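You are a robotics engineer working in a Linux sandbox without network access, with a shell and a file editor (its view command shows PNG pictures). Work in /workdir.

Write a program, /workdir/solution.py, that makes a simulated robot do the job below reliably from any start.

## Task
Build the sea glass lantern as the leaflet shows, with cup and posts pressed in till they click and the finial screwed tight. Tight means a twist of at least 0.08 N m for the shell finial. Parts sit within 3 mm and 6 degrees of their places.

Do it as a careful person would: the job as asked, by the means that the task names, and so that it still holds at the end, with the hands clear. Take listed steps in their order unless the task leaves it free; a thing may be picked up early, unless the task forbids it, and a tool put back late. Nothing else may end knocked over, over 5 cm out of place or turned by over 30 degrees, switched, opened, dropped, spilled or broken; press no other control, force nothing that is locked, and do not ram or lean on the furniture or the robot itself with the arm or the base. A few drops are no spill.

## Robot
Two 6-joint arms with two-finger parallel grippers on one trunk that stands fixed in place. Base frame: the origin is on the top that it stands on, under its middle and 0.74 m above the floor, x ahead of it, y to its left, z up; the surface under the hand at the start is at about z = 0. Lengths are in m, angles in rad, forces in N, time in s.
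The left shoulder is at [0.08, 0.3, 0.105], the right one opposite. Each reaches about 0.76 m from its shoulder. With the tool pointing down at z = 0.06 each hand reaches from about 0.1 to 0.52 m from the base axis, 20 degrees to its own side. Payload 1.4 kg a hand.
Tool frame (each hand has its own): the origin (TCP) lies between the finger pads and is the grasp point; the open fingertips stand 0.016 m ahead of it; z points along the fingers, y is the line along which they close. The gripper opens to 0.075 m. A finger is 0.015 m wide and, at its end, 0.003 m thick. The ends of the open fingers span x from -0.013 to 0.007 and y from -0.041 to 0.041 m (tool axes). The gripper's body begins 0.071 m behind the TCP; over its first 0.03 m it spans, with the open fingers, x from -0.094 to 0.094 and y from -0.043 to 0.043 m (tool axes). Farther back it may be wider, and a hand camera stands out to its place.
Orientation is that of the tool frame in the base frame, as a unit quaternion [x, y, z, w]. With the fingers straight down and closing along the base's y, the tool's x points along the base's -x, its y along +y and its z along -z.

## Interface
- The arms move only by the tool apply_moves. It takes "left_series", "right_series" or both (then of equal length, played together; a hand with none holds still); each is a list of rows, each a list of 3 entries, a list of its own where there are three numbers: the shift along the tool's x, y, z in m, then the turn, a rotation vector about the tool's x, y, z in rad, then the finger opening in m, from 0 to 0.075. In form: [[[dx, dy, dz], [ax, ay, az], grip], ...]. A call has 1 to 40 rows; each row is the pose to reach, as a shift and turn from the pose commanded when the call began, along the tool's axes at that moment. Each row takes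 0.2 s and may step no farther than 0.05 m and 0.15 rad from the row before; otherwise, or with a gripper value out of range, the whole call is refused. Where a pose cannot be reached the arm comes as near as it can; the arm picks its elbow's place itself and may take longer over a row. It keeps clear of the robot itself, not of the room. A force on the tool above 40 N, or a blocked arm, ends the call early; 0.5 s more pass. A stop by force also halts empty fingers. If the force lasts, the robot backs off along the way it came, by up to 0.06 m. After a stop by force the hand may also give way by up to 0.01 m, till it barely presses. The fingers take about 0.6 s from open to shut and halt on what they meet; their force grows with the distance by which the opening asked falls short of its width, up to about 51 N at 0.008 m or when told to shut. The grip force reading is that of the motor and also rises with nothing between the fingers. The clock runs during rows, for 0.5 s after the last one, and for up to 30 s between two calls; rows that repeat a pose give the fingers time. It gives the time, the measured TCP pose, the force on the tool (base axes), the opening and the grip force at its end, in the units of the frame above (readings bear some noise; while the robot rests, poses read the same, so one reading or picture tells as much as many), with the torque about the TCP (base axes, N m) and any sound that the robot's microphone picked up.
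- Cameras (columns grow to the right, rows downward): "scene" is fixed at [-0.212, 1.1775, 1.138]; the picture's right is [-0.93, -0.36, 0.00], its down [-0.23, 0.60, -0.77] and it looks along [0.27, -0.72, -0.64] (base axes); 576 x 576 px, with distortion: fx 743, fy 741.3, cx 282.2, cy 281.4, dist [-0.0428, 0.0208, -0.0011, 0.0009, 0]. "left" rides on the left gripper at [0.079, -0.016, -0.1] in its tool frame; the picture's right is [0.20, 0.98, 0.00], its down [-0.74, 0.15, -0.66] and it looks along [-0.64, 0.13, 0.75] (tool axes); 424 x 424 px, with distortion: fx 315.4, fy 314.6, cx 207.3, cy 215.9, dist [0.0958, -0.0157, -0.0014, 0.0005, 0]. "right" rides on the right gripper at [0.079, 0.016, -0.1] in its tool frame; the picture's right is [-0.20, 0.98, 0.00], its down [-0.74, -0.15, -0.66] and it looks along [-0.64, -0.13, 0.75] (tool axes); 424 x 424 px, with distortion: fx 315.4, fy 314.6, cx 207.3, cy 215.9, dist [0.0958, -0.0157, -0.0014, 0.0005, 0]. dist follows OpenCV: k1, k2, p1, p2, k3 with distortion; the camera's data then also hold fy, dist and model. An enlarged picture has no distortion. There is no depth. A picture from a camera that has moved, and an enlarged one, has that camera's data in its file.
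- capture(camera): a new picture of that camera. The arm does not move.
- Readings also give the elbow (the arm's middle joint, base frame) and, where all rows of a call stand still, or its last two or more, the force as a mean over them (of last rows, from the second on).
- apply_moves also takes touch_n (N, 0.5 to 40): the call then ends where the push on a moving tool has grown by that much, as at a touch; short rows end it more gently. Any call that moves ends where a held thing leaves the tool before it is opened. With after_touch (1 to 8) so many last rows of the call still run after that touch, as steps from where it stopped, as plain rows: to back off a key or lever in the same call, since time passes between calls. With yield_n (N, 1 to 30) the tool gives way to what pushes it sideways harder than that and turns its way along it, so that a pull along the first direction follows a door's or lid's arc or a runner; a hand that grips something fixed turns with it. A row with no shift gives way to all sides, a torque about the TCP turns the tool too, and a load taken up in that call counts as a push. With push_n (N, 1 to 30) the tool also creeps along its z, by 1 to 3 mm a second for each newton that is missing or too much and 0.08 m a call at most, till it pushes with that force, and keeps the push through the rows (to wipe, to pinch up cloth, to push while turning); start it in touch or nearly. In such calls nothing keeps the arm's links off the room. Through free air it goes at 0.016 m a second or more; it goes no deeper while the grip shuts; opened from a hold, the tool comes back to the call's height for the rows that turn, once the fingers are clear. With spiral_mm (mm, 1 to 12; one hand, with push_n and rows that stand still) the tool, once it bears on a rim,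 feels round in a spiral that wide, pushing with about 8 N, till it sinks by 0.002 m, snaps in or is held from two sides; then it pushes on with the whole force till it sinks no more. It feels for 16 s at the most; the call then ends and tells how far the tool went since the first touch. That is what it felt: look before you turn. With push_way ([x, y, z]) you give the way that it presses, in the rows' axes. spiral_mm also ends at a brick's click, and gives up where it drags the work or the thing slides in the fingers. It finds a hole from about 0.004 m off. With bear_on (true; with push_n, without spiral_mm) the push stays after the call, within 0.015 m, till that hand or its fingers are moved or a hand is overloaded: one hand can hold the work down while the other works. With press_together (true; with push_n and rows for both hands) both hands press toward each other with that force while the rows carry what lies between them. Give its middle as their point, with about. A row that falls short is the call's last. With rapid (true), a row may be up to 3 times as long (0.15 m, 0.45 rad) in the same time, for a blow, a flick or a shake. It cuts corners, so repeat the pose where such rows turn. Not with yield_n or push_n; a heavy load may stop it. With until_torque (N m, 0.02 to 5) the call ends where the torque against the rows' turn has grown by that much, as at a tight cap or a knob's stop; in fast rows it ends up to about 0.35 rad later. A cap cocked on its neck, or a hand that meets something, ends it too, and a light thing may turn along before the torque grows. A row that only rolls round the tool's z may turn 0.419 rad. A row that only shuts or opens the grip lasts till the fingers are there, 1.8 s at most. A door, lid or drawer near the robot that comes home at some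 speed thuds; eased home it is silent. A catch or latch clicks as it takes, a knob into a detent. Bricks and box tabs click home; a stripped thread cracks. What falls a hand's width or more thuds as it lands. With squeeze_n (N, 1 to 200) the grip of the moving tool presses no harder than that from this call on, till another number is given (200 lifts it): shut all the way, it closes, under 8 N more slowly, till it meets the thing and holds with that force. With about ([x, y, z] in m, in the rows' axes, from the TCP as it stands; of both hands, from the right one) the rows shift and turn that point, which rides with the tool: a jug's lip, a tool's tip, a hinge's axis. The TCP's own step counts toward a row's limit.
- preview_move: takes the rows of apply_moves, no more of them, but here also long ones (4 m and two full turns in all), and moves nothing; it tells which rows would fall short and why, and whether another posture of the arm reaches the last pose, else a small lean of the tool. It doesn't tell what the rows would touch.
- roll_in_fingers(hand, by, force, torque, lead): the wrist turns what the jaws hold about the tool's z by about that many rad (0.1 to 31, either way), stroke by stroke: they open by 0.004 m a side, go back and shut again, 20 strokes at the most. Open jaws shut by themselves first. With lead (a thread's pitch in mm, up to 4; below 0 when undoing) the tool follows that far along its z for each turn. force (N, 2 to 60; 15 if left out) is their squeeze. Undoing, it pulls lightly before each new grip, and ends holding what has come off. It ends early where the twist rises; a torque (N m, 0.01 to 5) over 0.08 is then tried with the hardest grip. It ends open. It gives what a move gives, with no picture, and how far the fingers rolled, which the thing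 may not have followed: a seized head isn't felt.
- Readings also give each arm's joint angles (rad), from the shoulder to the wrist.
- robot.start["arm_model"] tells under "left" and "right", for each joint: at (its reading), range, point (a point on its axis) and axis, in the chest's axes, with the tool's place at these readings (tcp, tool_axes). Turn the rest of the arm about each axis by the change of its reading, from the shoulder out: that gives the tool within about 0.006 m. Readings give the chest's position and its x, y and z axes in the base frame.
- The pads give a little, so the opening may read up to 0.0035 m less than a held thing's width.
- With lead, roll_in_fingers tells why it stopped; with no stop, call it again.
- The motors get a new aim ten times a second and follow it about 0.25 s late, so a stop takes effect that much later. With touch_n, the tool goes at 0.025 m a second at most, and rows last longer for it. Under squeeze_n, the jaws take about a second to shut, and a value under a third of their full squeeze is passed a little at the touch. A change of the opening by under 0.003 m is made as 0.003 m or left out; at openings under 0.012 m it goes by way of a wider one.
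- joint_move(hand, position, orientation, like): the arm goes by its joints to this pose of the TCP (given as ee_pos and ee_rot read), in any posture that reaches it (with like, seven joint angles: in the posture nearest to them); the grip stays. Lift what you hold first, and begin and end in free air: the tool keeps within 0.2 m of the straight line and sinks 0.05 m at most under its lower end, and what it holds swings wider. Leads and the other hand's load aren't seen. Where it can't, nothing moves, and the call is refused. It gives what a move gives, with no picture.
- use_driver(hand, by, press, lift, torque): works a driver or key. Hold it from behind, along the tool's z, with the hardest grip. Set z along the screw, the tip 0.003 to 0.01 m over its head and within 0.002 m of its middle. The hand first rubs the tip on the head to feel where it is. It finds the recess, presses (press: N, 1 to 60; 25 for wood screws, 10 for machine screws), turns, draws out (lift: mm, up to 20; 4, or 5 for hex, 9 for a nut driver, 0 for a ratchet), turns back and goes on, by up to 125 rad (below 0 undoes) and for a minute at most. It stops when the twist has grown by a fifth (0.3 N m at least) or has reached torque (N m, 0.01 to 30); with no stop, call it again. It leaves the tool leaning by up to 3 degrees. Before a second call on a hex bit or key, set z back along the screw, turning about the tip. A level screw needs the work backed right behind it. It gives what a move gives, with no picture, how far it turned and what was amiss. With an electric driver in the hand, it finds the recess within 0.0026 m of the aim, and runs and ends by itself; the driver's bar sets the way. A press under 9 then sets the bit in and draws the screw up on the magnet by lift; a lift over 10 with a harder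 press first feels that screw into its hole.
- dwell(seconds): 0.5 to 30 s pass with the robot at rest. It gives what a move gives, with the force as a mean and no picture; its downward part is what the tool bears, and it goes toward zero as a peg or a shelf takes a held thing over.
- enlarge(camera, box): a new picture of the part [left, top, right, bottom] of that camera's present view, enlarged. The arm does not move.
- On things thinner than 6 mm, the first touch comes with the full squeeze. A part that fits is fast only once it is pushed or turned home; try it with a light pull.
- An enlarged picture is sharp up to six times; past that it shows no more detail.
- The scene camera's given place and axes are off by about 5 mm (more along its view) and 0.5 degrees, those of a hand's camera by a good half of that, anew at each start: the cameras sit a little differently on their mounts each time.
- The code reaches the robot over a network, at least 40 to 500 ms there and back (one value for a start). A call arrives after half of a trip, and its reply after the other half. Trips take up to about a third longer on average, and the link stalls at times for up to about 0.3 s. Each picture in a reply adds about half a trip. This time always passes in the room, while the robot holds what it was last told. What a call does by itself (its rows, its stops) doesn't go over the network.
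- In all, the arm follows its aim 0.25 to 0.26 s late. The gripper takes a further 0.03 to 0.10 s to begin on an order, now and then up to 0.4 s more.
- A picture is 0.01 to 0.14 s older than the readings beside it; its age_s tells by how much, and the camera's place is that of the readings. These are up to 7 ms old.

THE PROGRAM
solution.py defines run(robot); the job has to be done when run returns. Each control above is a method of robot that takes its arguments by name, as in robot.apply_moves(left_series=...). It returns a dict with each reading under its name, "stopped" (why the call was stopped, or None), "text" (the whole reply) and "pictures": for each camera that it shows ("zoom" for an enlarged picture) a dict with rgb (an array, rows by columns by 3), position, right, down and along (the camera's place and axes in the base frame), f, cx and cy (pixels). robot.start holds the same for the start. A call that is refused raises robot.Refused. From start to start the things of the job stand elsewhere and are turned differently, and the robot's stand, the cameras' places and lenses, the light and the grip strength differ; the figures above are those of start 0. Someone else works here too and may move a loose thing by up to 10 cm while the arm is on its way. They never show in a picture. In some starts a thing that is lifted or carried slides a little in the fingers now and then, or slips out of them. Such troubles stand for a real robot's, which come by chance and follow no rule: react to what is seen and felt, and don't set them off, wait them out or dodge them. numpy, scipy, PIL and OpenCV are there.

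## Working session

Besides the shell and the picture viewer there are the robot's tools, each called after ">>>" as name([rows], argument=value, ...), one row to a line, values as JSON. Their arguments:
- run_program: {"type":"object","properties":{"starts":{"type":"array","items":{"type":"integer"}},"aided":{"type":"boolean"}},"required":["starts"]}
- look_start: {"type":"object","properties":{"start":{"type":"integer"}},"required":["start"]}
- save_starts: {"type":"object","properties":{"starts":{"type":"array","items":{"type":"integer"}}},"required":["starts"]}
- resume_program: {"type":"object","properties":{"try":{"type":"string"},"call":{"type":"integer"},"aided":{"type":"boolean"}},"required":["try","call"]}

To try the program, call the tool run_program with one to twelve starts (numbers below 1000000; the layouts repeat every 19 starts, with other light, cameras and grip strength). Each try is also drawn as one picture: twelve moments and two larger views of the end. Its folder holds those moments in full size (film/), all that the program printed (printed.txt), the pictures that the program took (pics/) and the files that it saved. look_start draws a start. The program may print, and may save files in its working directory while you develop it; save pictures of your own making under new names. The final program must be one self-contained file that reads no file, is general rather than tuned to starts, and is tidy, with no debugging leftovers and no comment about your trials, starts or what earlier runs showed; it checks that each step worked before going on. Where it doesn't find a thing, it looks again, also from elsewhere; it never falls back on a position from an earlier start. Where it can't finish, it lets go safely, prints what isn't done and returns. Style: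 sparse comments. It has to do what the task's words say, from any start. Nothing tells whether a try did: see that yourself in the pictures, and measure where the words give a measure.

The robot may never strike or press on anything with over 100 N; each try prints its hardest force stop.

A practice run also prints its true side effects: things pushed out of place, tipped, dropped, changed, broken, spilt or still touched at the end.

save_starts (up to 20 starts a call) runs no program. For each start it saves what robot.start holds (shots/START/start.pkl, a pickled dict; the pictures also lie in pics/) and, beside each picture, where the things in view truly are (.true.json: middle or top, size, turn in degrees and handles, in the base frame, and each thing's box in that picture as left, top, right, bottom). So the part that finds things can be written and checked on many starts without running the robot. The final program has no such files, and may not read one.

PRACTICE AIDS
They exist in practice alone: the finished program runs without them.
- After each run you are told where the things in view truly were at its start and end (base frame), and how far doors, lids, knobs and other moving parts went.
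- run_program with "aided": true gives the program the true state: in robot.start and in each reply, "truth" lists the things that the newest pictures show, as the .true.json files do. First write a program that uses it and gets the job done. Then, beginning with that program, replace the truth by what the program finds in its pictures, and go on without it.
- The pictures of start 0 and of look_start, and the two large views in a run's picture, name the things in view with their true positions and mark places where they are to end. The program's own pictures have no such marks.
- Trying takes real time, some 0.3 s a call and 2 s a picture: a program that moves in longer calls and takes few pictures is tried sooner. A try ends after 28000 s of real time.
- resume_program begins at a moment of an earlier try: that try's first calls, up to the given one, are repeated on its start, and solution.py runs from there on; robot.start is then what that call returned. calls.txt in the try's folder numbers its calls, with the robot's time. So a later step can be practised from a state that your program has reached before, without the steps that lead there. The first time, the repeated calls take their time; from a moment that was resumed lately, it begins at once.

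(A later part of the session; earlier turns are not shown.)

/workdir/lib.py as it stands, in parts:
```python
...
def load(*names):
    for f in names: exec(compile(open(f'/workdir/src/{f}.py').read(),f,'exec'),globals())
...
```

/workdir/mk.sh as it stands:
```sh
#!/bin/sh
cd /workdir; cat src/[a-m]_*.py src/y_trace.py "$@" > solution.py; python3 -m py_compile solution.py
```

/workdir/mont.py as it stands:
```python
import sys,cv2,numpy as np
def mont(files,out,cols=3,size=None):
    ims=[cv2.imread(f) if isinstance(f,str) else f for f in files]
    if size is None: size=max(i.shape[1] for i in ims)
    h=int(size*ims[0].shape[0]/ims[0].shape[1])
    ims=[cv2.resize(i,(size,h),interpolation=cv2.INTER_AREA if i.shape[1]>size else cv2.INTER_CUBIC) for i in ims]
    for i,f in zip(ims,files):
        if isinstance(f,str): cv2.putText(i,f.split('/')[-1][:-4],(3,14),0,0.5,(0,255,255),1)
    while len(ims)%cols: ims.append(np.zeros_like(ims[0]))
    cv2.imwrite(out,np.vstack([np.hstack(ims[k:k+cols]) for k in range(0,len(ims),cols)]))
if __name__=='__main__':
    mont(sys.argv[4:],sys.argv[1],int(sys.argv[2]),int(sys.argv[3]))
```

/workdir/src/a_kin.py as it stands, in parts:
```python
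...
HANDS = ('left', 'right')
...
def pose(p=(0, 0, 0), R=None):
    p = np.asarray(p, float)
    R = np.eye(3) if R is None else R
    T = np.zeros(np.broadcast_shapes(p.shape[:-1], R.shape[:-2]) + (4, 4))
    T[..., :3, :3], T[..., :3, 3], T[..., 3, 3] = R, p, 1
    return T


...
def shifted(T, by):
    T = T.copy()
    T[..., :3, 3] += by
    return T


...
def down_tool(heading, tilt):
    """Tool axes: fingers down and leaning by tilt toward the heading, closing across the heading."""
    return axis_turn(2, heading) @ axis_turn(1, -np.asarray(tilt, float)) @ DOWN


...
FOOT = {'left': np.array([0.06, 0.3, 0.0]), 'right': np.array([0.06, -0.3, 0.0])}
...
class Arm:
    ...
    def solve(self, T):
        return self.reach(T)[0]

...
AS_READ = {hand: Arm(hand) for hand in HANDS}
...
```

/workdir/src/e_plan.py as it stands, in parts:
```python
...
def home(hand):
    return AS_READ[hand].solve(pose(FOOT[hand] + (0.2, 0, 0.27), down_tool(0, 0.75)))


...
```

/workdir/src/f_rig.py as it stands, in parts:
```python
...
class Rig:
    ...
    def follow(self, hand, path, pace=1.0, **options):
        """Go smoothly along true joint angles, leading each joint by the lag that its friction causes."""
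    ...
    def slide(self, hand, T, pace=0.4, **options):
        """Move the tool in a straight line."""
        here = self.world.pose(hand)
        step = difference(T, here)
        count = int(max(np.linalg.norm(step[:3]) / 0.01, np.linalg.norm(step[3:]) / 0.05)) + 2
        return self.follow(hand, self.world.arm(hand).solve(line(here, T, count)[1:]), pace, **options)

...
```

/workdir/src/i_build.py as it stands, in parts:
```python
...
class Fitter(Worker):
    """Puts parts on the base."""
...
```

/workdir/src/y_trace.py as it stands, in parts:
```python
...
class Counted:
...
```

```bash
cd /workdir; grep -v " see " runs/017_start2/log.txt | cut -c1-200 | sed 's/  */ /g'
```

```text
 0 hover [ 0.48 -0.7 2.19 0.78 0.79 0.54] tilt 63
 5 sight right [True, True] [ 0.87 0.63 19.83 -13.7 -4.13 -1.3 ] +-0.52
 7 sight scene [True, True] [ 1.11 -0.46 19.8 -28.82 -10.49 -0.9 ] +-0.16
 11 sight right [True, True] [-0.99 0.78 11.72 11.88 -0.62 1.41] +-0.33
 12 sight scene [True, True] [-0.86 0.15 11.71 5.65 -3.13 0.92] +-0.12
 20 aimed [-1. -0.56 10.1 -3.38 3.4 -2.16]
 28 sight right [True, True] [-0.52 0.82 6.19 6.14 3.05 -1.93] +-0.45
 31 sight scene [True, True] [-0.27 0.12 6.17 2.45 0.68 -3.57] +-0.13
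 52 sight right [True, True] [ 1.24 -0.12 5.94 -0.19 1.26 4.6 ] +-0.44
 89 stroke 13 twist 0.05 [0.03, 0.0, 0.03] [1.4, -3.8, 0.3] 14.1 None
 118 stroke 13 twist 0.09 [0.05, 0.12, 0.07] [2.0, -3.1, 0.5] 10.6 None
 144 stroke 13 twist 0.06 [-0.06, 0.06, 0.05] [0.6, -2.1, -0.4] 10.6 None
 146 height [ 0.09 -0.11 4.84 5.95 9.05 0.55]
 178 stroke 13 twist 0.04 [-0.03, 0.01, 0.03] [2.3, -2.2, -0.5] 12.4 None
 208 stroke 13 twist 0.07 [0.13, -0.03, 0.05] [1.3, -3.4, 0.1] 14.2 None
 237 stroke 13 twist 0.06 [0.07, 0.02, 0.05] [1.3, -2.3, 0.1] 14.0 None
 239 height [-0.05 -0.02 3.87 11.73 15.51 0.38]
 266 stroke 13 twist 0.03 [0.15, 0.06, 0.01] [1.0, -2.7, -0.3] 14.6 None
 296 stroke 13 twist 0.04 [0.09, 0.07, 0.02] [1.5, -3.2, -0.1] 14.3 None
 326 stroke 13 twist 0.13 [0.12, 0.05, 0.11] [0.6, -3.0, -0.9] 9.6 None
 329 height [-0.02 -0.03 2.8 13.28 20.98 0.27]
 356 stroke 13 twist 0.01 [0.04, 0.02, 0.0] [1.1, -2.7, 0.0] 12.1 None
 386 stroke 13 twist 0.03 [0.08, -0.07, 0.02] [1.3, -2.8, -0.3] 11.8 None
 417 stroke 13 twist 0.06 [0.06, -0.08, 0.04] [0.9, -3.0, -0.1] 10.8 None
 420 height [-0.06 -0.06 1.79 10.65 21.75 0.42]
 448 stroke 13 twist 0.06 [0.06, -0.02, 0.05] [0.3, -1.7, 0.6] 14.5 None
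 476 stroke 13 twist 0.08 [0.11, -0.02, 0.06] [0.0, -3.0, 0.5] 14.1 None
 505 stroke 13 twist 0.06 [0.08, 0.01, 0.05] [1.2, -1.7, -0.2] 14.3 None
 508 height [ 0.02 -0.11 0.8 9.67 23.82 0.41]
 537 stroke 13 twist 0.03 [0.04, -0.01, 0.01] [0.5, -2.9, 0.6] 10.8 None
 566 stroke 13 twist 0.08 [0.03, -0.04, 0.06] [1.1, -2.8, 0.4] 11.8 None
 588 call 85 right CUT stopped in row 14 (right hand): the torque grew by the amount asked; the commanded pose is now the measured one stopped in row 14 (right hand): the torque grew by the amount 
 588 stroke 13 twist -0.14 [-0.04, 0.05, -0.13] [0.3, 1.9, 1.8] 12.8 stopped in row 14 (right hand): the torque grew by the amount asked; the command
 590 height [ 0.26 0.01 -0.02 -4.4 17.37 0.67]
 599 stroke 17 twist 0.24 [0.13, 0.04, 0.22] [1.3, -3.3, 0.0] 14.9 None
 610 stroke 17 twist 0.39 [0.0, 0.0, 0.37] [1.5, -2.6, -0.4] 15.7 None
 613 done [([0.203, -0.104, 0.017], 6.0, 0), ([0.203, -0.104, 0.16], 94.0, 0), ([0.203, -0.104, 0.202], -73.0, 0)]
 613 CHECKPOINT done call 513
 624 stroke 4 twist -0.18 [0.05, -0.03, -0.16] [-3.6, 0.1, -0.3] 7.0 None
 628 height [ 0.3 0.23 -0.1 -9.01 18.25 -86.66]
 628 undo 4 [([0.203, -0.104, 0.017], 6.0, 0), ([0.203, -0.104, 0.16], 97.0, 0), ([0.203, -0.104, 0.202], -56.0, 0)]
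 639 stroke 6 twist -0.12 [0.09, 0.02, -0.11] [-3.6, -1.5, -0.2] 6.2 None
 642 height [ 0.44 0.44 -0.2 -10.37 18.91 -86.76]
 642 undo 6 [([0.203, -0.104, 0.017], 6.0, 0), ([0.203, -0.104, 0.16], 97.0, 0), ([0.203, -0.104, 0.202], -42.0, 0)]
 653 stroke 8 twist -0.08 [-0.01, -0.11, -0.06] [-3.0, 0.8, -0.1] 6.9 None
 655 height [ 0.16 0.34 0.02 -11.28 18.57 -86.77]
 655 undo 8 [([0.203, -0.104, 0.017], 6.0, 0), ([0.203, -0.103, 0.16], 96.0, 0), ([0.203, -0.103, 0.202], -23.0, 0)]
 666 stroke 10 twist -0.11 [0.06, -0.06, -0.09] [-3.2, 0.3, 0.8] 12.1 None
 668 height [ 0.16 0.31 -0. -11.99 19.18 -86.74]
 668 undo 10 [([0.203, -0.104, 0.017], 6.0, 0), ([0.202, -0.103, 0.16], 96.0, 0), ([0.202, -0.103, 0.202], -4.0, 0)]
 678 stroke 13 twist -0.07 [0.07, 0.03, -0.06] [-2.2, 0.7, -0.5] 10.7 None
 681 height [ 0.28 0.45 -0.02 -13.3 18.34 -86.73]
 681 undo 13 [([0.203, -0.104, 0.017], 6.0, 0), ([0.203, -0.103, 0.16], 96.0, 0), ([0.203, -0.103, 0.202], 15.0, 0)]
 691 stroke 16 twist -0.14 [0.06, -0.04, -0.12] [-3.1, 0.0, -0.1] 11.8 None
 693 height [ 0.26 0.51 0.07 -11.08 16.92 -86.72]
 693 undo 16 [([0.203, -0.104, 0.017], 6.0, 0), ([0.202, -0.103, 0.16], 96.0, 0), ([0.202, -0.103, 0.203], 34.0, 0)]
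 703 stroke 20 twist -0.09 [0.0, -0.06, -0.08] [-3.2, 0.0, 0.0] 16.6 None
 705 height [ 0.19 0.42 0.19 -11.99 16.45 -86.72]
 705 undo 20 [([0.203, -0.104, 0.017], 6.0, 0), ([0.203, -0.103, 0.16], 96.0, 0), ([0.203, -0.103, 0.203], 54.0, 0)]
 714 stroke 25 twist -0.11 [-0.03, 0.09, -0.1] [-2.0, 0.0, -0.4] 21.5 None
 716 height [ 0.27 0.45 0.14 -15.17 18.28 -86.66]
 716 undo 25 [([0.203, -0.104, 0.017], 6.0, 0), ([0.202, -0.103, 0.16], 96.0, 0), ([0.202, -0.103, 0.203], 74.0, 0)]
```

```bash
cd /workdir
cat > src/x_survey.py <<'E'
def run(robot):
    robot=Counted(robot); k=Fitter(robot); w=k.world; rig=k.rig; out=[]
    def keep(cam,r,key): out.append(dict(cam=cam,data={a:b for a,b in r['pictures'][key].items()},q=dict(w.q),play=dict(w.play),gap=dict(w.gap),truth=r.get('truth'),zoom=key=='zoom'))
    for h in HANDS:
        rig.slide(h,shifted(w.pose(h),[-0.04,0,0.035]))
        rig.follow(h,[home(h)])
    keep('scene',robot.capture(camera='scene'),'scene')
    for x in (0,192,384):
        for y in (96,288): keep('scene',robot.enlarge(camera='scene',box=[x,y,x+192,y+192]),'zoom')
    for h in HANDS:
        s=1 if h=='left' else -1
        for a,t,r in ((0.3,0.75,0.2),(-0.35,0.85,0.22),(-0.95,0.8,0.2)):
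            q=AS_READ[h].solve(pose(FOOT[h]+(r,0,0.29),down_tool(0,t))); q[0]=a*s
            rig.follow(h,[q]); keep(h,robot.capture(camera=h),h)
        keep('scene',robot.capture(camera='scene'),'scene')
        rig.follow(h,[home(h)])
    pickle.dump(dict(start={a:b for a,b in robot.start.items()},pics=out),open('survey.pkl','wb'))
E
./mk.sh src/x_survey.py
```

```text
(no output)
```

>>> run_program(starts=[19,20,21,22,23,24,25,26,27,28], aided=true)

```text
start 19: the program ran to its end; ended at 34 s after 27 calls; force stops 0; side effects: none; picture: runs/018_start19/film.png
truly, at the start (base frame, m): lantern base middle [0.213, 0.05, 0.017], turned 94.0 degrees; sea glass pane middle [0.327, -0.299, 0.057], turned -26.0 degrees; sea glass pane middle [0.292, -0.371, 0.057], turned -26.0 degrees; sea glass pane middle [0.31, -0.335, 0.057], turned -26.0 degrees; sea glass pane middle [0.275, -0.407, 0.057], turned -26.0 degrees; votive candle middle [0.386, 0.297, 0.025], turned 121.0 degrees; top frame middle [0.193, 0.246, 0.006], turned 1.0 degrees; lantern roof middle [0.216, -0.125, 0.03], turned -54.0 degrees; corner post middle [0.413, 0.197, 0.07], turned -90.0 degrees; corner post middle [0.413, 0.147, 0.07], turned -90.0 degrees; corner post middle [0.413, 0.097, 0.07], turned -90.0 degrees; corner post middle [0.413, 0.047, 0.07], turned -90.0 degrees; candle cup middle [0.445, -0.032, 0.012], turned 79.0 degrees; shell finial middle [0.441, -0.13, 0.014], turned 75.0 degrees; pane block middle [0.301, -0.353, 0.013], turned -116.0 degrees; post block middle [0.413, 0.122, 0.014], turned -90.0 degrees
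truly, at the end (base frame, m): lantern base middle [0.213, 0.05, 0.017], turned 94.0 degrees; sea glass pane middle [0.327, -0.299, 0.057], turned -26.0 degrees; sea glass pane middle [0.292, -0.371, 0.057], turned -26.0 degrees; sea glass pane middle [0.31, -0.335, 0.057], turned -26.0 degrees; sea glass pane middle [0.275, -0.407, 0.057], turned -26.0 degrees; top frame middle [0.193, 0.246, 0.006], turned 1.0 degrees; lantern roof middle [0.216, -0.125, 0.03], turned -54.0 degrees; corner post middle [0.413, 0.197, 0.07], turned -90.0 degrees; corner post middle [0.413, 0.147, 0.07], turned -90.0 degrees; corner post middle [0.413, 0.097, 0.07], turned -90.0 degrees; corner post middle [0.413, 0.047, 0.07], turned -90.0 degrees; candle cup middle [0.445, -0.032, 0.012], turned 79.0 degrees; shell finial middle [0.441, -0.13, 0.014], turned 75.0 degrees; pane block middle [0.301, -0.353, 0.013], turned -116.0 degrees; post block middle [0.413, 0.122, 0.014], turned -90.0 degrees; lantern leaflet middle [0.619, -0.09, 0.133], turned -90.0 degrees

start 20: the program ran to its end; ended at 29 s after 27 calls; force stops 0; side effects: none; picture: runs/018_start20/film.png
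truly, at the start (base frame, m): lantern base middle [0.331, -0.098, 0.017], turned -101.0 degrees; sea glass pane middle [0.449, -0.323, 0.057], turned 1.0 degrees; sea glass pane middle [0.451, -0.403, 0.057], turned 1.0 degrees; sea glass pane middle [0.45, -0.363, 0.057], turned 1.0 degrees; sea glass pane middle [0.452, -0.443, 0.057], turned 1.0 degrees; votive candle middle [0.317, 0.035, 0.025], turned -177.0 degrees; top frame middle [0.294, 0.229, 0.006], turned 45.0 degrees; lantern roof middle [0.322, -0.347, 0.03], turned 0.0 degrees; corner post middle [0.461, 0.186, 0.07], turned -100.0 degrees; corner post middle [0.453, 0.137, 0.07], turned -100.0 degrees; corner post middle [0.444, 0.088, 0.07], turned -100.0 degrees; corner post middle [0.435, 0.039, 0.07], turned -100.0 degrees; candle cup middle [0.152, 0.011, 0.012], turned 44.0 degrees; shell finial middle [0.315, -0.475, 0.014], turned 107.0 degrees; post block middle [0.448, 0.112, 0.014], turned -100.0 degrees; pane block middle [0.451, -0.383, 0.013], turned -89.0 degrees
truly, at the end (base frame, m): lantern base middle [0.331, -0.098, 0.017], turned -101.0 degrees; sea glass pane middle [0.449, -0.323, 0.057], turned 1.0 degrees; sea glass pane middle [0.451, -0.403, 0.057], turned 1.0 degrees; sea glass pane middle [0.45, -0.363, 0.057], turned 1.0 degrees; sea glass pane middle [0.452, -0.443, 0.057], turned 1.0 degrees; votive candle middle [0.317, 0.035, 0.025], turned -177.0 degrees; top frame middle [0.294, 0.229, 0.006], turned 45.0 degrees; lantern roof middle [0.322, -0.347, 0.03], turned 0.0 degrees; corner post middle [0.461, 0.186, 0.07], turned -100.0 degrees; corner post middle [0.453, 0.137, 0.07], turned -100.0 degrees; corner post middle [0.444, 0.088, 0.07], turned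 -100.0 degrees; corner post middle [0.435, 0.039, 0.07], turned -100.0 degrees; candle cup middle [0.152, 0.011, 0.012], turned 44.0 degrees; shell finial middle [0.315, -0.475, 0.014], turned 107.0 degrees; pane block middle [0.451, -0.383, 0.013], turned -89.0 degrees; post block middle [0.448, 0.112, 0.014], turned -100.0 degrees

start 21: the program ran to its end; ended at 33 s after 27 calls; force stops 0; side effects: none; picture: runs/018_start21/film.png
truly, at the start (base frame, m): lantern base middle [0.203, -0.104, 0.017], turned 6.0 degrees; sea glass pane middle [0.421, -0.287, 0.057], turned 13.0 degrees; sea glass pane middle [0.439, -0.365, 0.057], turned 13.0 degrees; sea glass pane middle [0.43, -0.326, 0.057], turned 13.0 degrees; sea glass pane middle [0.448, -0.404, 0.057], turned 13.0 degrees; votive candle middle [0.24, 0.032, 0.025], turned -134.0 degrees; top frame middle [0.201, 0.213, 0.006], turned 83.0 degrees; lantern roof middle [0.183, -0.277, 0.03], turned -173.0 degrees; corner post middle [0.377, 0.188, 0.07], turned -100.0 degrees; corner post middle [0.369, 0.139, 0.07], turned -100.0 degrees; corner post middle [0.36, 0.09, 0.07], turned -100.0 degrees; corner post middle [0.352, 0.04, 0.07], turned -100.0 degrees; candle cup middle [0.408, -0.159, 0.012], turned 162.0 degrees; shell finial middle [0.317, -0.3, 0.014], turned -106.0 degrees; pane block middle [0.435, -0.345, 0.013], turned -77.0 degrees; post block middle [0.364, 0.114, 0.014], turned -100.0 degrees
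truly, at the end (base frame, m): lantern base middle [0.203, -0.104, 0.017], turned 6.0 degrees; sea glass pane middle [0.421, -0.287, 0.057], turned 13.0 degrees; sea glass pane middle [0.439, -0.365, 0.057], turned 13.0 degrees; sea glass pane middle [0.43, -0.326, 0.057], turned 13.0 degrees; sea glass pane middle [0.448, -0.404, 0.057], turned 13.0 degrees; votive candle middle [0.24, 0.032, 0.025], turned -134.0 degrees; top frame middle [0.201, 0.213, 0.006], turned 83.0 degrees; lantern roof middle [0.183, -0.277, 0.03], turned -173.0 degrees; corner post middle [0.369, 0.139, 0.07], turned -100.0 degrees; corner post middle [0.36, 0.09, 0.07], turned -100.0 degrees; corner post middle [0.352, 0.04, 0.07], turned -100.0 degrees; candle cup middle [0.408, -0.159, 0.012], turned 162.0 degrees; shell finial middle [0.317, -0.3, 0.014], turned -106.0 degrees; pane block middle [0.435, -0.345, 0.013], turned -77.0 degrees; post block middle [0.364, 0.114, 0.014], turned -100.0 degrees

start 22: the program ran to its end; ended at 33 s after 27 calls; force stops 0; side effects: none; picture: runs/018_start22/film.png
truly, at the start (base frame, m): lantern base middle [0.184, -0.022, 0.017], turned -82.0 degrees; sea glass pane middle [0.425, -0.232, 0.057], turned -9.0 degrees; sea glass pane middle [0.412, -0.311, 0.057], turned -9.0 degrees; sea glass pane middle [0.419, -0.271, 0.057], turned -9.0 degrees; sea glass pane middle [0.406, -0.35, 0.057], turned -9.0 degrees; votive candle middle [0.16, 0.22, 0.025], turned 99.0 degrees; top frame middle [0.219, 0.346, 0.006], turned 151.0 degrees; lantern roof middle [0.402, -0.033, 0.03], turned 85.0 degrees; corner post middle [0.456, 0.254, 0.07], turned -109.0 degrees; corner post middle [0.44, 0.206, 0.07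], turned -109.0 degrees; corner post middle [0.424, 0.159, 0.07], turned -109.0 degrees; corner post middle [0.408, 0.111, 0.07], turned -109.0 degrees; candle cup middle [0.292, 0.125, 0.012], turned -119.0 degrees; shell finial middle [0.292, -0.211, 0.014], turned -61.0 degrees; pane block middle [0.416, -0.291, 0.013], turned -99.0 degrees; post block middle [0.432, 0.182, 0.014], turned -109.0 degrees
truly, at the end (base frame, m): lantern base middle [0.184, -0.022, 0.017], turned -82.0 degrees; sea glass pane middle [0.425, -0.232, 0.057], turned -9.0 degrees; sea glass pane middle [0.412, -0.311, 0.057], turned -9.0 degrees; sea glass pane middle [0.419, -0.271, 0.057], turned -9.0 degrees; sea glass pane middle [0.406, -0.35, 0.057], turned -9.0 degrees; votive candle middle [0.16, 0.22, 0.025], turned 99.0 degrees; top frame middle [0.219, 0.346, 0.006], turned 151.0 degrees; lantern roof middle [0.402, -0.033, 0.03], turned 85.0 degrees; corner post middle [0.456, 0.254, 0.07], turned -109.0 degrees; corner post middle [0.44, 0.206, 0.07], turned -109.0 degrees; corner post middle [0.424, 0.159, 0.07], turned -109.0 degrees; corner post middle [0.408, 0.111, 0.07], turned -109.0 degrees; candle cup middle [0.292, 0.125, 0.012], turned -119.0 degrees; shell finial middle [0.292, -0.211, 0.014], turned -61.0 degrees; pane block middle [0.416, -0.291, 0.013], turned -99.0 degrees; post block middle [0.432, 0.182, 0.014], turned -109.0 degrees

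start 23: the program ran to its end; ended at 28 s after 27 calls; force stops 0; side effects: none; picture: runs/018_start23/film.png
truly, at the start (base frame, m): lantern base middle [0.259, -0.081, 0.017], turned -131.0 degrees; sea glass pane middle [0.442, -0.192, 0.057], turned -1.0 degrees; sea glass pane middle [0.44, -0.272, 0.057], turned -1.0 degrees; sea glass pane middle [0.441, -0.232, 0.057], turned -1.0 degrees; sea glass pane middle [0.439, -0.312, 0.057], turned -1.0 degrees; votive candle middle [0.241, 0.094, 0.025], turned -68.0 degrees; top frame middle [0.218, 0.315, 0.006], turned -3.0 degrees; lantern roof middle [0.282, -0.287, 0.03], turned -2.0 degrees; corner post middle [0.407, 0.208, 0.07], turned -83.0 degrees; corner post middle [0.412, 0.158, 0.07], turned -83.0 degrees; corner post middle [0.418, 0.109, 0.07], turned -83.0 degrees; corner post middle [0.424, 0.059, 0.07], turned -83.0 degrees; candle cup middle [0.442, -0.044, 0.012], turned 89.0 degrees; shell finial middle [0.475, -0.465, 0.014], turned -96.0 degrees; pane block middle [0.44, -0.252, 0.013], turned -91.0 degrees; post block middle [0.415, 0.134, 0.014], turned -83.0 degrees
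truly, at the end (base frame, m): lantern base middle [0.259, -0.081, 0.017], turned -131.0 degrees; sea glass pane middle [0.442, -0.192, 0.057], turned -1.0 degrees; sea glass pane middle [0.44, -0.272, 0.057], turned -1.0 degrees; sea glass pane middle [0.441, -0.232, 0.057], turned -1.0 degrees; sea glass pane middle [0.439, -0.312, 0.057], turned -1.0 degrees; votive candle middle [0.241, 0.094, 0.025], turned -68.0 degrees; top frame middle [0.218, 0.315, 0.006], turned -3.0 degrees; lantern roof middle [0.282, -0.287, 0.03], turned -2.0 degrees; corner post middle [0.407, 0.208, 0.07], turned -83.0 degrees; corner post middle [0.418, 0.109, 0.07], turned -83.0 degrees; corner post middle [0.424, 0.059, 0.07], turned -83.0 degrees; candle cup middle [0.442, -0.044, 0.012], turned 89.0 degrees; shell finial middle [0.475, -0.465, 0.014], turned -96.0 degrees; pane block middle [0.44, -0.252, 0.013], turned -91.0 degrees; post block middle [0.415, 0.134, 0.014], turned -83.0 degrees; lantern leaflet middle [0.613, -0.094, 0.133], turned -89.0 degrees

start 24: the program ran to its end; ended at 32 s after 27 calls; force stops 0; side effects: none; picture: runs/018_start24/film.png
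truly, at the start (base frame, m): lantern base middle [0.248, -0.122, 0.017], turned 23.0 degrees; sea glass pane middle [0.391, -0.284, 0.057], turned -9.0 degrees; sea glass pane middle [0.378, -0.362, 0.057], turned -9.0 degrees; sea glass pane middle [0.385, -0.323, 0.057], turned -9.0 degrees; sea glass pane middle [0.372, -0.402, 0.057], turned -9.0 degrees; votive candle middle [0.351, 0.052, 0.025], turned 4.0 degrees; top frame middle [0.185, 0.19, 0.006], turned -77.0 degrees; lantern roof middle [0.211, -0.364, 0.03], turned 100.0 degrees; corner post middle [0.34, 0.293, 0.07], turned -97.0 degrees; corner post middle [0.334, 0.244, 0.07], turned -97.0 degrees; corner post middle [0.323, 0.144, 0.07], turned -97.0 degrees; candle cup middle [0.442, -0.099, 0.012], turned 3.0 degrees; shell finial middle [0.222, -0.502, 0.014], turned -14.0 degrees; pane block middle [0.381, -0.343, 0.013], turned -99.0 degrees; post block middle [0.332, 0.219, 0.014], turned -97.0 degrees; lantern leaflet middle [0.603, -0.112, 0.133], turned -88.0 degrees
truly, at the end (base frame, m): lantern base middle [0.248, -0.122, 0.017], turned 23.0 degrees; sea glass pane middle [0.391, -0.284, 0.057], turned -9.0 degrees; sea glass pane middle [0.378, -0.362, 0.057], turned -9.0 degrees; sea glass pane middle [0.385, -0.323, 0.057], turned -9.0 degrees; sea glass pane middle [0.372, -0.402, 0.057], turned -9.0 degrees; votive candle middle [0.351, 0.052, 0.025], turned 4.0 degrees; top frame middle [0.185, 0.19, 0.006], turned -77.0 degrees; lantern roof middle [0.211, -0.364, 0.03], turned 100.0 degrees; corner post middle [0.34, 0.293, 0.07], turned -97.0 degrees; corner post middle [0.334, 0.244, 0.07], turned -97.0 degrees; corner post middle [0.329, 0.194, 0.07], turned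 -97.0 degrees; corner post middle [0.323, 0.144, 0.07], turned -97.0 degrees; candle cup middle [0.442, -0.099, 0.012], turned 3.0 degrees; shell finial middle [0.222, -0.502, 0.014], turned -14.0 degrees; post block middle [0.332, 0.219, 0.014], turned -97.0 degrees; pane block middle [0.381, -0.343, 0.013], turned -99.0 degrees

start 25: the program ran to its end; ended at 30 s after 27 calls; force stops 0; side effects: none; picture: runs/018_start25/film.png
truly, at the start (base frame, m): lantern base middle [0.297, 0.06, 0.017], turned 152.0 degrees; sea glass pane middle [0.447, -0.183, 0.057], turned -22.0 degrees; sea glass pane middle [0.417, -0.258, 0.057], turned -22.0 degrees; sea glass pane middle [0.432, -0.221, 0.057], turned -22.0 degrees; sea glass pane middle [0.402, -0.295, 0.057], turned -22.0 degrees; votive candle middle [0.19, 0.216, 0.025], turned 116.0 degrees; top frame middle [0.21, 0.405, 0.006], turned 66.0 degrees; lantern roof middle [0.209, -0.153, 0.03], turned -172.0 degrees; corner post middle [0.415, 0.38, 0.07], turned -117.0 degrees; corner post middle [0.393, 0.335, 0.07], turned -117.0 degrees; corner post middle [0.37, 0.291, 0.07], turned -117.0 degrees; corner post middle [0.348, 0.246, 0.07], turned -117.0 degrees; candle cup middle [0.467, -0.041, 0.012], turned 111.0 degrees; shell finial middle [0.565, -0.286, 0.014], turned -55.0 degrees; pane block middle [0.425, -0.239, 0.013], turned -112.0 degrees; post block middle [0.381, 0.313, 0.014], turned -117.0 degrees
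truly, at the end (base frame, m): lantern base middle [0.297, 0.06, 0.017], turned 152.0 degrees; sea glass pane middle [0.447, -0.183, 0.057], turned -22.0 degrees; sea glass pane middle [0.417, -0.258, 0.057], turned -22.0 degrees; sea glass pane middle [0.432, -0.221, 0.057], turned -22.0 degrees; sea glass pane middle [0.402, -0.295, 0.057], turned -22.0 degrees; votive candle middle [0.19, 0.216, 0.025], turned 116.0 degrees; top frame middle [0.21, 0.405, 0.006], turned 66.0 degrees; lantern roof middle [0.209, -0.153, 0.03], turned -172.0 degrees; corner post middle [0.415, 0.38, 0.07], turned -117.0 degrees; corner post middle [0.393, 0.335, 0.07], turned -117.0 degrees; corner post middle [0.37, 0.291, 0.07], turned -117.0 degrees; corner post middle [0.348, 0.246, 0.07], turned -117.0 degrees; candle cup middle [0.467, -0.041, 0.012], turned 111.0 degrees; shell finial middle [0.565, -0.286, 0.014], turned -55.0 degrees; post block middle [0.381, 0.313, 0.014], turned -117.0 degrees; pane block middle [0.425, -0.239, 0.013], turned -112.0 degrees

start 26: the program ran to its end; ended at 40 s after 27 calls; force stops 0; side effects: none; picture: runs/018_start26/film.png
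truly, at the start (base frame, m): lantern base middle [0.158, -0.079, 0.017], turned -10.0 degrees; sea glass pane middle [0.366, -0.308, 0.057], turned 6.0 degrees; sea glass pane middle [0.374, -0.388, 0.057], turned 6.0 degrees; sea glass pane middle [0.37, -0.348, 0.057], turned 6.0 degrees; sea glass pane middle [0.378, -0.428, 0.057], turned 6.0 degrees; votive candle middle [0.509, 0.174, 0.025], turned -62.0 degrees; top frame middle [0.187, 0.149, 0.006], turned -48.0 degrees; lantern roof middle [0.23, -0.299, 0.03], turned 10.0 degrees; corner post middle [0.393, 0.286, 0.07], turned -100.0 degrees; corner post middle [0.384, 0.237, 0.07], turned -100.0 degrees; corner post middle [0.376, 0.188, 0.07], turned -100.0 degrees; corner post middle [0.368, 0.138, 0.07], turned -100.0 degrees; candle cup middle [0.424, 0.023, 0.012], turned 92.0 degrees; shell finial middle [0.356, -0.176, 0.014], turned -21.0 degrees; pane block middle [0.372, -0.368, 0.013], turned -84.0 degrees; post block middle [0.38, 0.212, 0.014], turned -100.0 degrees
truly, at the end (base frame, m): lantern base middle [0.158, -0.079, 0.017], turned -10.0 degrees; sea glass pane middle [0.366, -0.308, 0.057], turned 6.0 degrees; sea glass pane middle [0.374, -0.388, 0.057], turned 6.0 degrees; sea glass pane middle [0.37, -0.348, 0.057], turned 6.0 degrees; sea glass pane middle [0.378, -0.428, 0.057], turned 6.0 degrees; votive candle middle [0.509, 0.174, 0.025], turned -62.0 degrees; top frame middle [0.187, 0.149, 0.006], turned -48.0 degrees; lantern roof middle [0.23, -0.299, 0.03], turned 10.0 degrees; corner post middle [0.393, 0.286, 0.07], turned -100.0 degrees; corner post middle [0.384, 0.237, 0.07], turned -100.0 degrees; corner post middle [0.376, 0.188, 0.07], turned -100.0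 degrees; corner post middle [0.368, 0.138, 0.07], turned -100.0 degrees; candle cup middle [0.424, 0.023, 0.012], turned 92.0 degrees; shell finial middle [0.356, -0.176, 0.014], turned -21.0 degrees; pane block middle [0.372, -0.368, 0.013], turned -84.0 degrees; post block middle [0.38, 0.212, 0.014], turned -100.0 degrees

start 27: the program ran to its end; ended at 32 s after 27 calls; force stops 0; side effects: none; picture: runs/018_start27/film.png
truly, at the start (base frame, m): lantern base middle [0.335, -0.05, 0.017], turned -3.0 degrees; sea glass pane middle [0.451, -0.305, 0.057], turned -9.0 degrees; sea glass pane middle [0.438, -0.384, 0.057], turned -9.0 degrees; sea glass pane middle [0.445, -0.344, 0.057], turned -9.0 degrees; sea glass pane middle [0.432, -0.423, 0.057], turned -9.0 degrees; votive candle middle [0.481, 0.247, 0.025], turned 5.0 degrees; top frame middle [0.22, 0.228, 0.006], turned 104.0 degrees; lantern roof middle [0.292, -0.278, 0.03], turned -94.0 degrees; corner post middle [0.401, 0.293, 0.07], turned -98.0 degrees; corner post middle [0.394, 0.244, 0.07], turned -98.0 degrees; corner post middle [0.387, 0.194, 0.07], turned -98.0 degrees; corner post middle [0.38, 0.145, 0.07], turned -98.0 degrees; shell finial middle [0.113, -0.186, 0.014], turned -25.0 degrees; pane block middle [0.441, -0.364, 0.013], turned -99.0 degrees; post block middle [0.391, 0.219, 0.014], turned -98.0 degrees; thumb nut middle [0.545, 0.51, 0.008], turned 90.0 degrees
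truly, at the end (base frame, m): lantern base middle [0.335, -0.05, 0.017], turned -3.0 degrees; sea glass pane middle [0.451, -0.305, 0.057], turned -9.0 degrees; sea glass pane middle [0.438, -0.384, 0.057], turned -9.0 degrees; sea glass pane middle [0.445, -0.344, 0.057], turned -9.0 degrees; sea glass pane middle [0.432, -0.423, 0.057], turned -9.0 degrees; votive candle middle [0.481, 0.247, 0.025], turned 5.0 degrees; top frame middle [0.22, 0.228, 0.006], turned 104.0 degrees; lantern roof middle [0.292, -0.278, 0.03], turned -94.0 degrees; corner post middle [0.401, 0.293, 0.07], turned -98.0 degrees; corner post middle [0.394, 0.244, 0.07], turned -98.0 degrees; corner post middle [0.387, 0.194, 0.07], turned -98.0 degrees; corner post middle [0.38, 0.145, 0.07], turned -98.0 degrees; candle cup middle [0.473, -0.111, 0.012], turned -20.0 degrees; shell finial middle [0.113, -0.186, 0.014], turned -25.0 degrees; post block middle [0.391, 0.219, 0.014], turned -98.0 degrees; pane block middle [0.441, -0.364, 0.013], turned -99.0 degrees

start 28: the program ran to its end; ended at 30 s after 27 calls; force stops 0; side effects: none; picture: runs/018_start28/film.png
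truly, at the start (base frame, m): lantern base middle [0.284, -0.199, 0.017], turned 84.0 degrees; sea glass pane middle [0.36, -0.345, 0.057], turned 0.0 degrees; sea glass pane middle [0.36, -0.425, 0.057], turned 0.0 degrees; sea glass pane middle [0.36, -0.385, 0.057], turned 0.0 degrees; sea glass pane middle [0.361, -0.465, 0.057], turned 0.0 degrees; top frame middle [0.228, 0.206, 0.006], turned 30.0 degrees; lantern roof middle [0.206, -0.368, 0.03], turned 113.0 degrees; corner post middle [0.424, 0.238, 0.07], turned -106.0 degrees; corner post middle [0.41, 0.19, 0.07], turned -106.0 degrees; corner post middle [0.396, 0.142, 0.07], turned -106.0 degrees; corner post middle [0.382, 0.094, 0.07], turned -106.0 degrees; shell finial middle [0.603, -0.475, 0.014], turned -172.0 degrees; post block middle [0.403, 0.166, 0.014], turned -106.0 degrees; pane block middle [0.36, -0.405, 0.013], turned -90.0 degrees; thumb nut middle [0.545, 0.51, 0.008], turned 90.0 degrees; wick bar middle [0.48, 0.58, 0.007], turned -90.0 degrees
truly, at the end (base frame, m): lantern base middle [0.284, -0.199, 0.017], turned 84.0 degrees; sea glass pane middle [0.36, -0.345, 0.057], turned 0.0 degrees; sea glass pane middle [0.36, -0.425, 0.057], turned 0.0 degrees; sea glass pane middle [0.36, -0.385, 0.057], turned 0.0 degrees; sea glass pane middle [0.361, -0.465, 0.057], turned 0.0 degrees; votive candle middle [0.386, -0.028, 0.025], turned 43.0 degrees; top frame middle [0.228, 0.206, 0.006], turned 30.0 degrees; lantern roof middle [0.206, -0.368, 0.03], turned 113.0 degrees; corner post middle [0.424, 0.238, 0.07], turned -106.0 degrees; corner post middle [0.41, 0.19, 0.07], turned -106.0 degrees; corner post middle [0.396, 0.142, 0.07], turned -106.0 degrees; corner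 post middle [0.382, 0.094, 0.07], turned -106.0 degrees; candle cup middle [0.27, -0.016, 0.012], turned 174.0 degrees; shell finial middle [0.603, -0.475, 0.014], turned -172.0 degrees; pane block middle [0.36, -0.405, 0.013], turned -90.0 degrees; post block middle [0.403, 0.166, 0.014], turned -106.0 degrees
```

```bash
cd /workdir
python3 - <<'E'
import pickle,cv2,numpy as np
from mont import mont
ims=[]
for s in (23,24,28):
    d=pickle.load(open(f'runs/018_start{s}/survey.pkl','rb'))['pics']
    ims+=[d[i]['data']['rgb'][...,::-1].copy() for i in (0,10,8,12)]
mont(ims,'pics/v.png',4,400)
E
```

```text
(no output)
```

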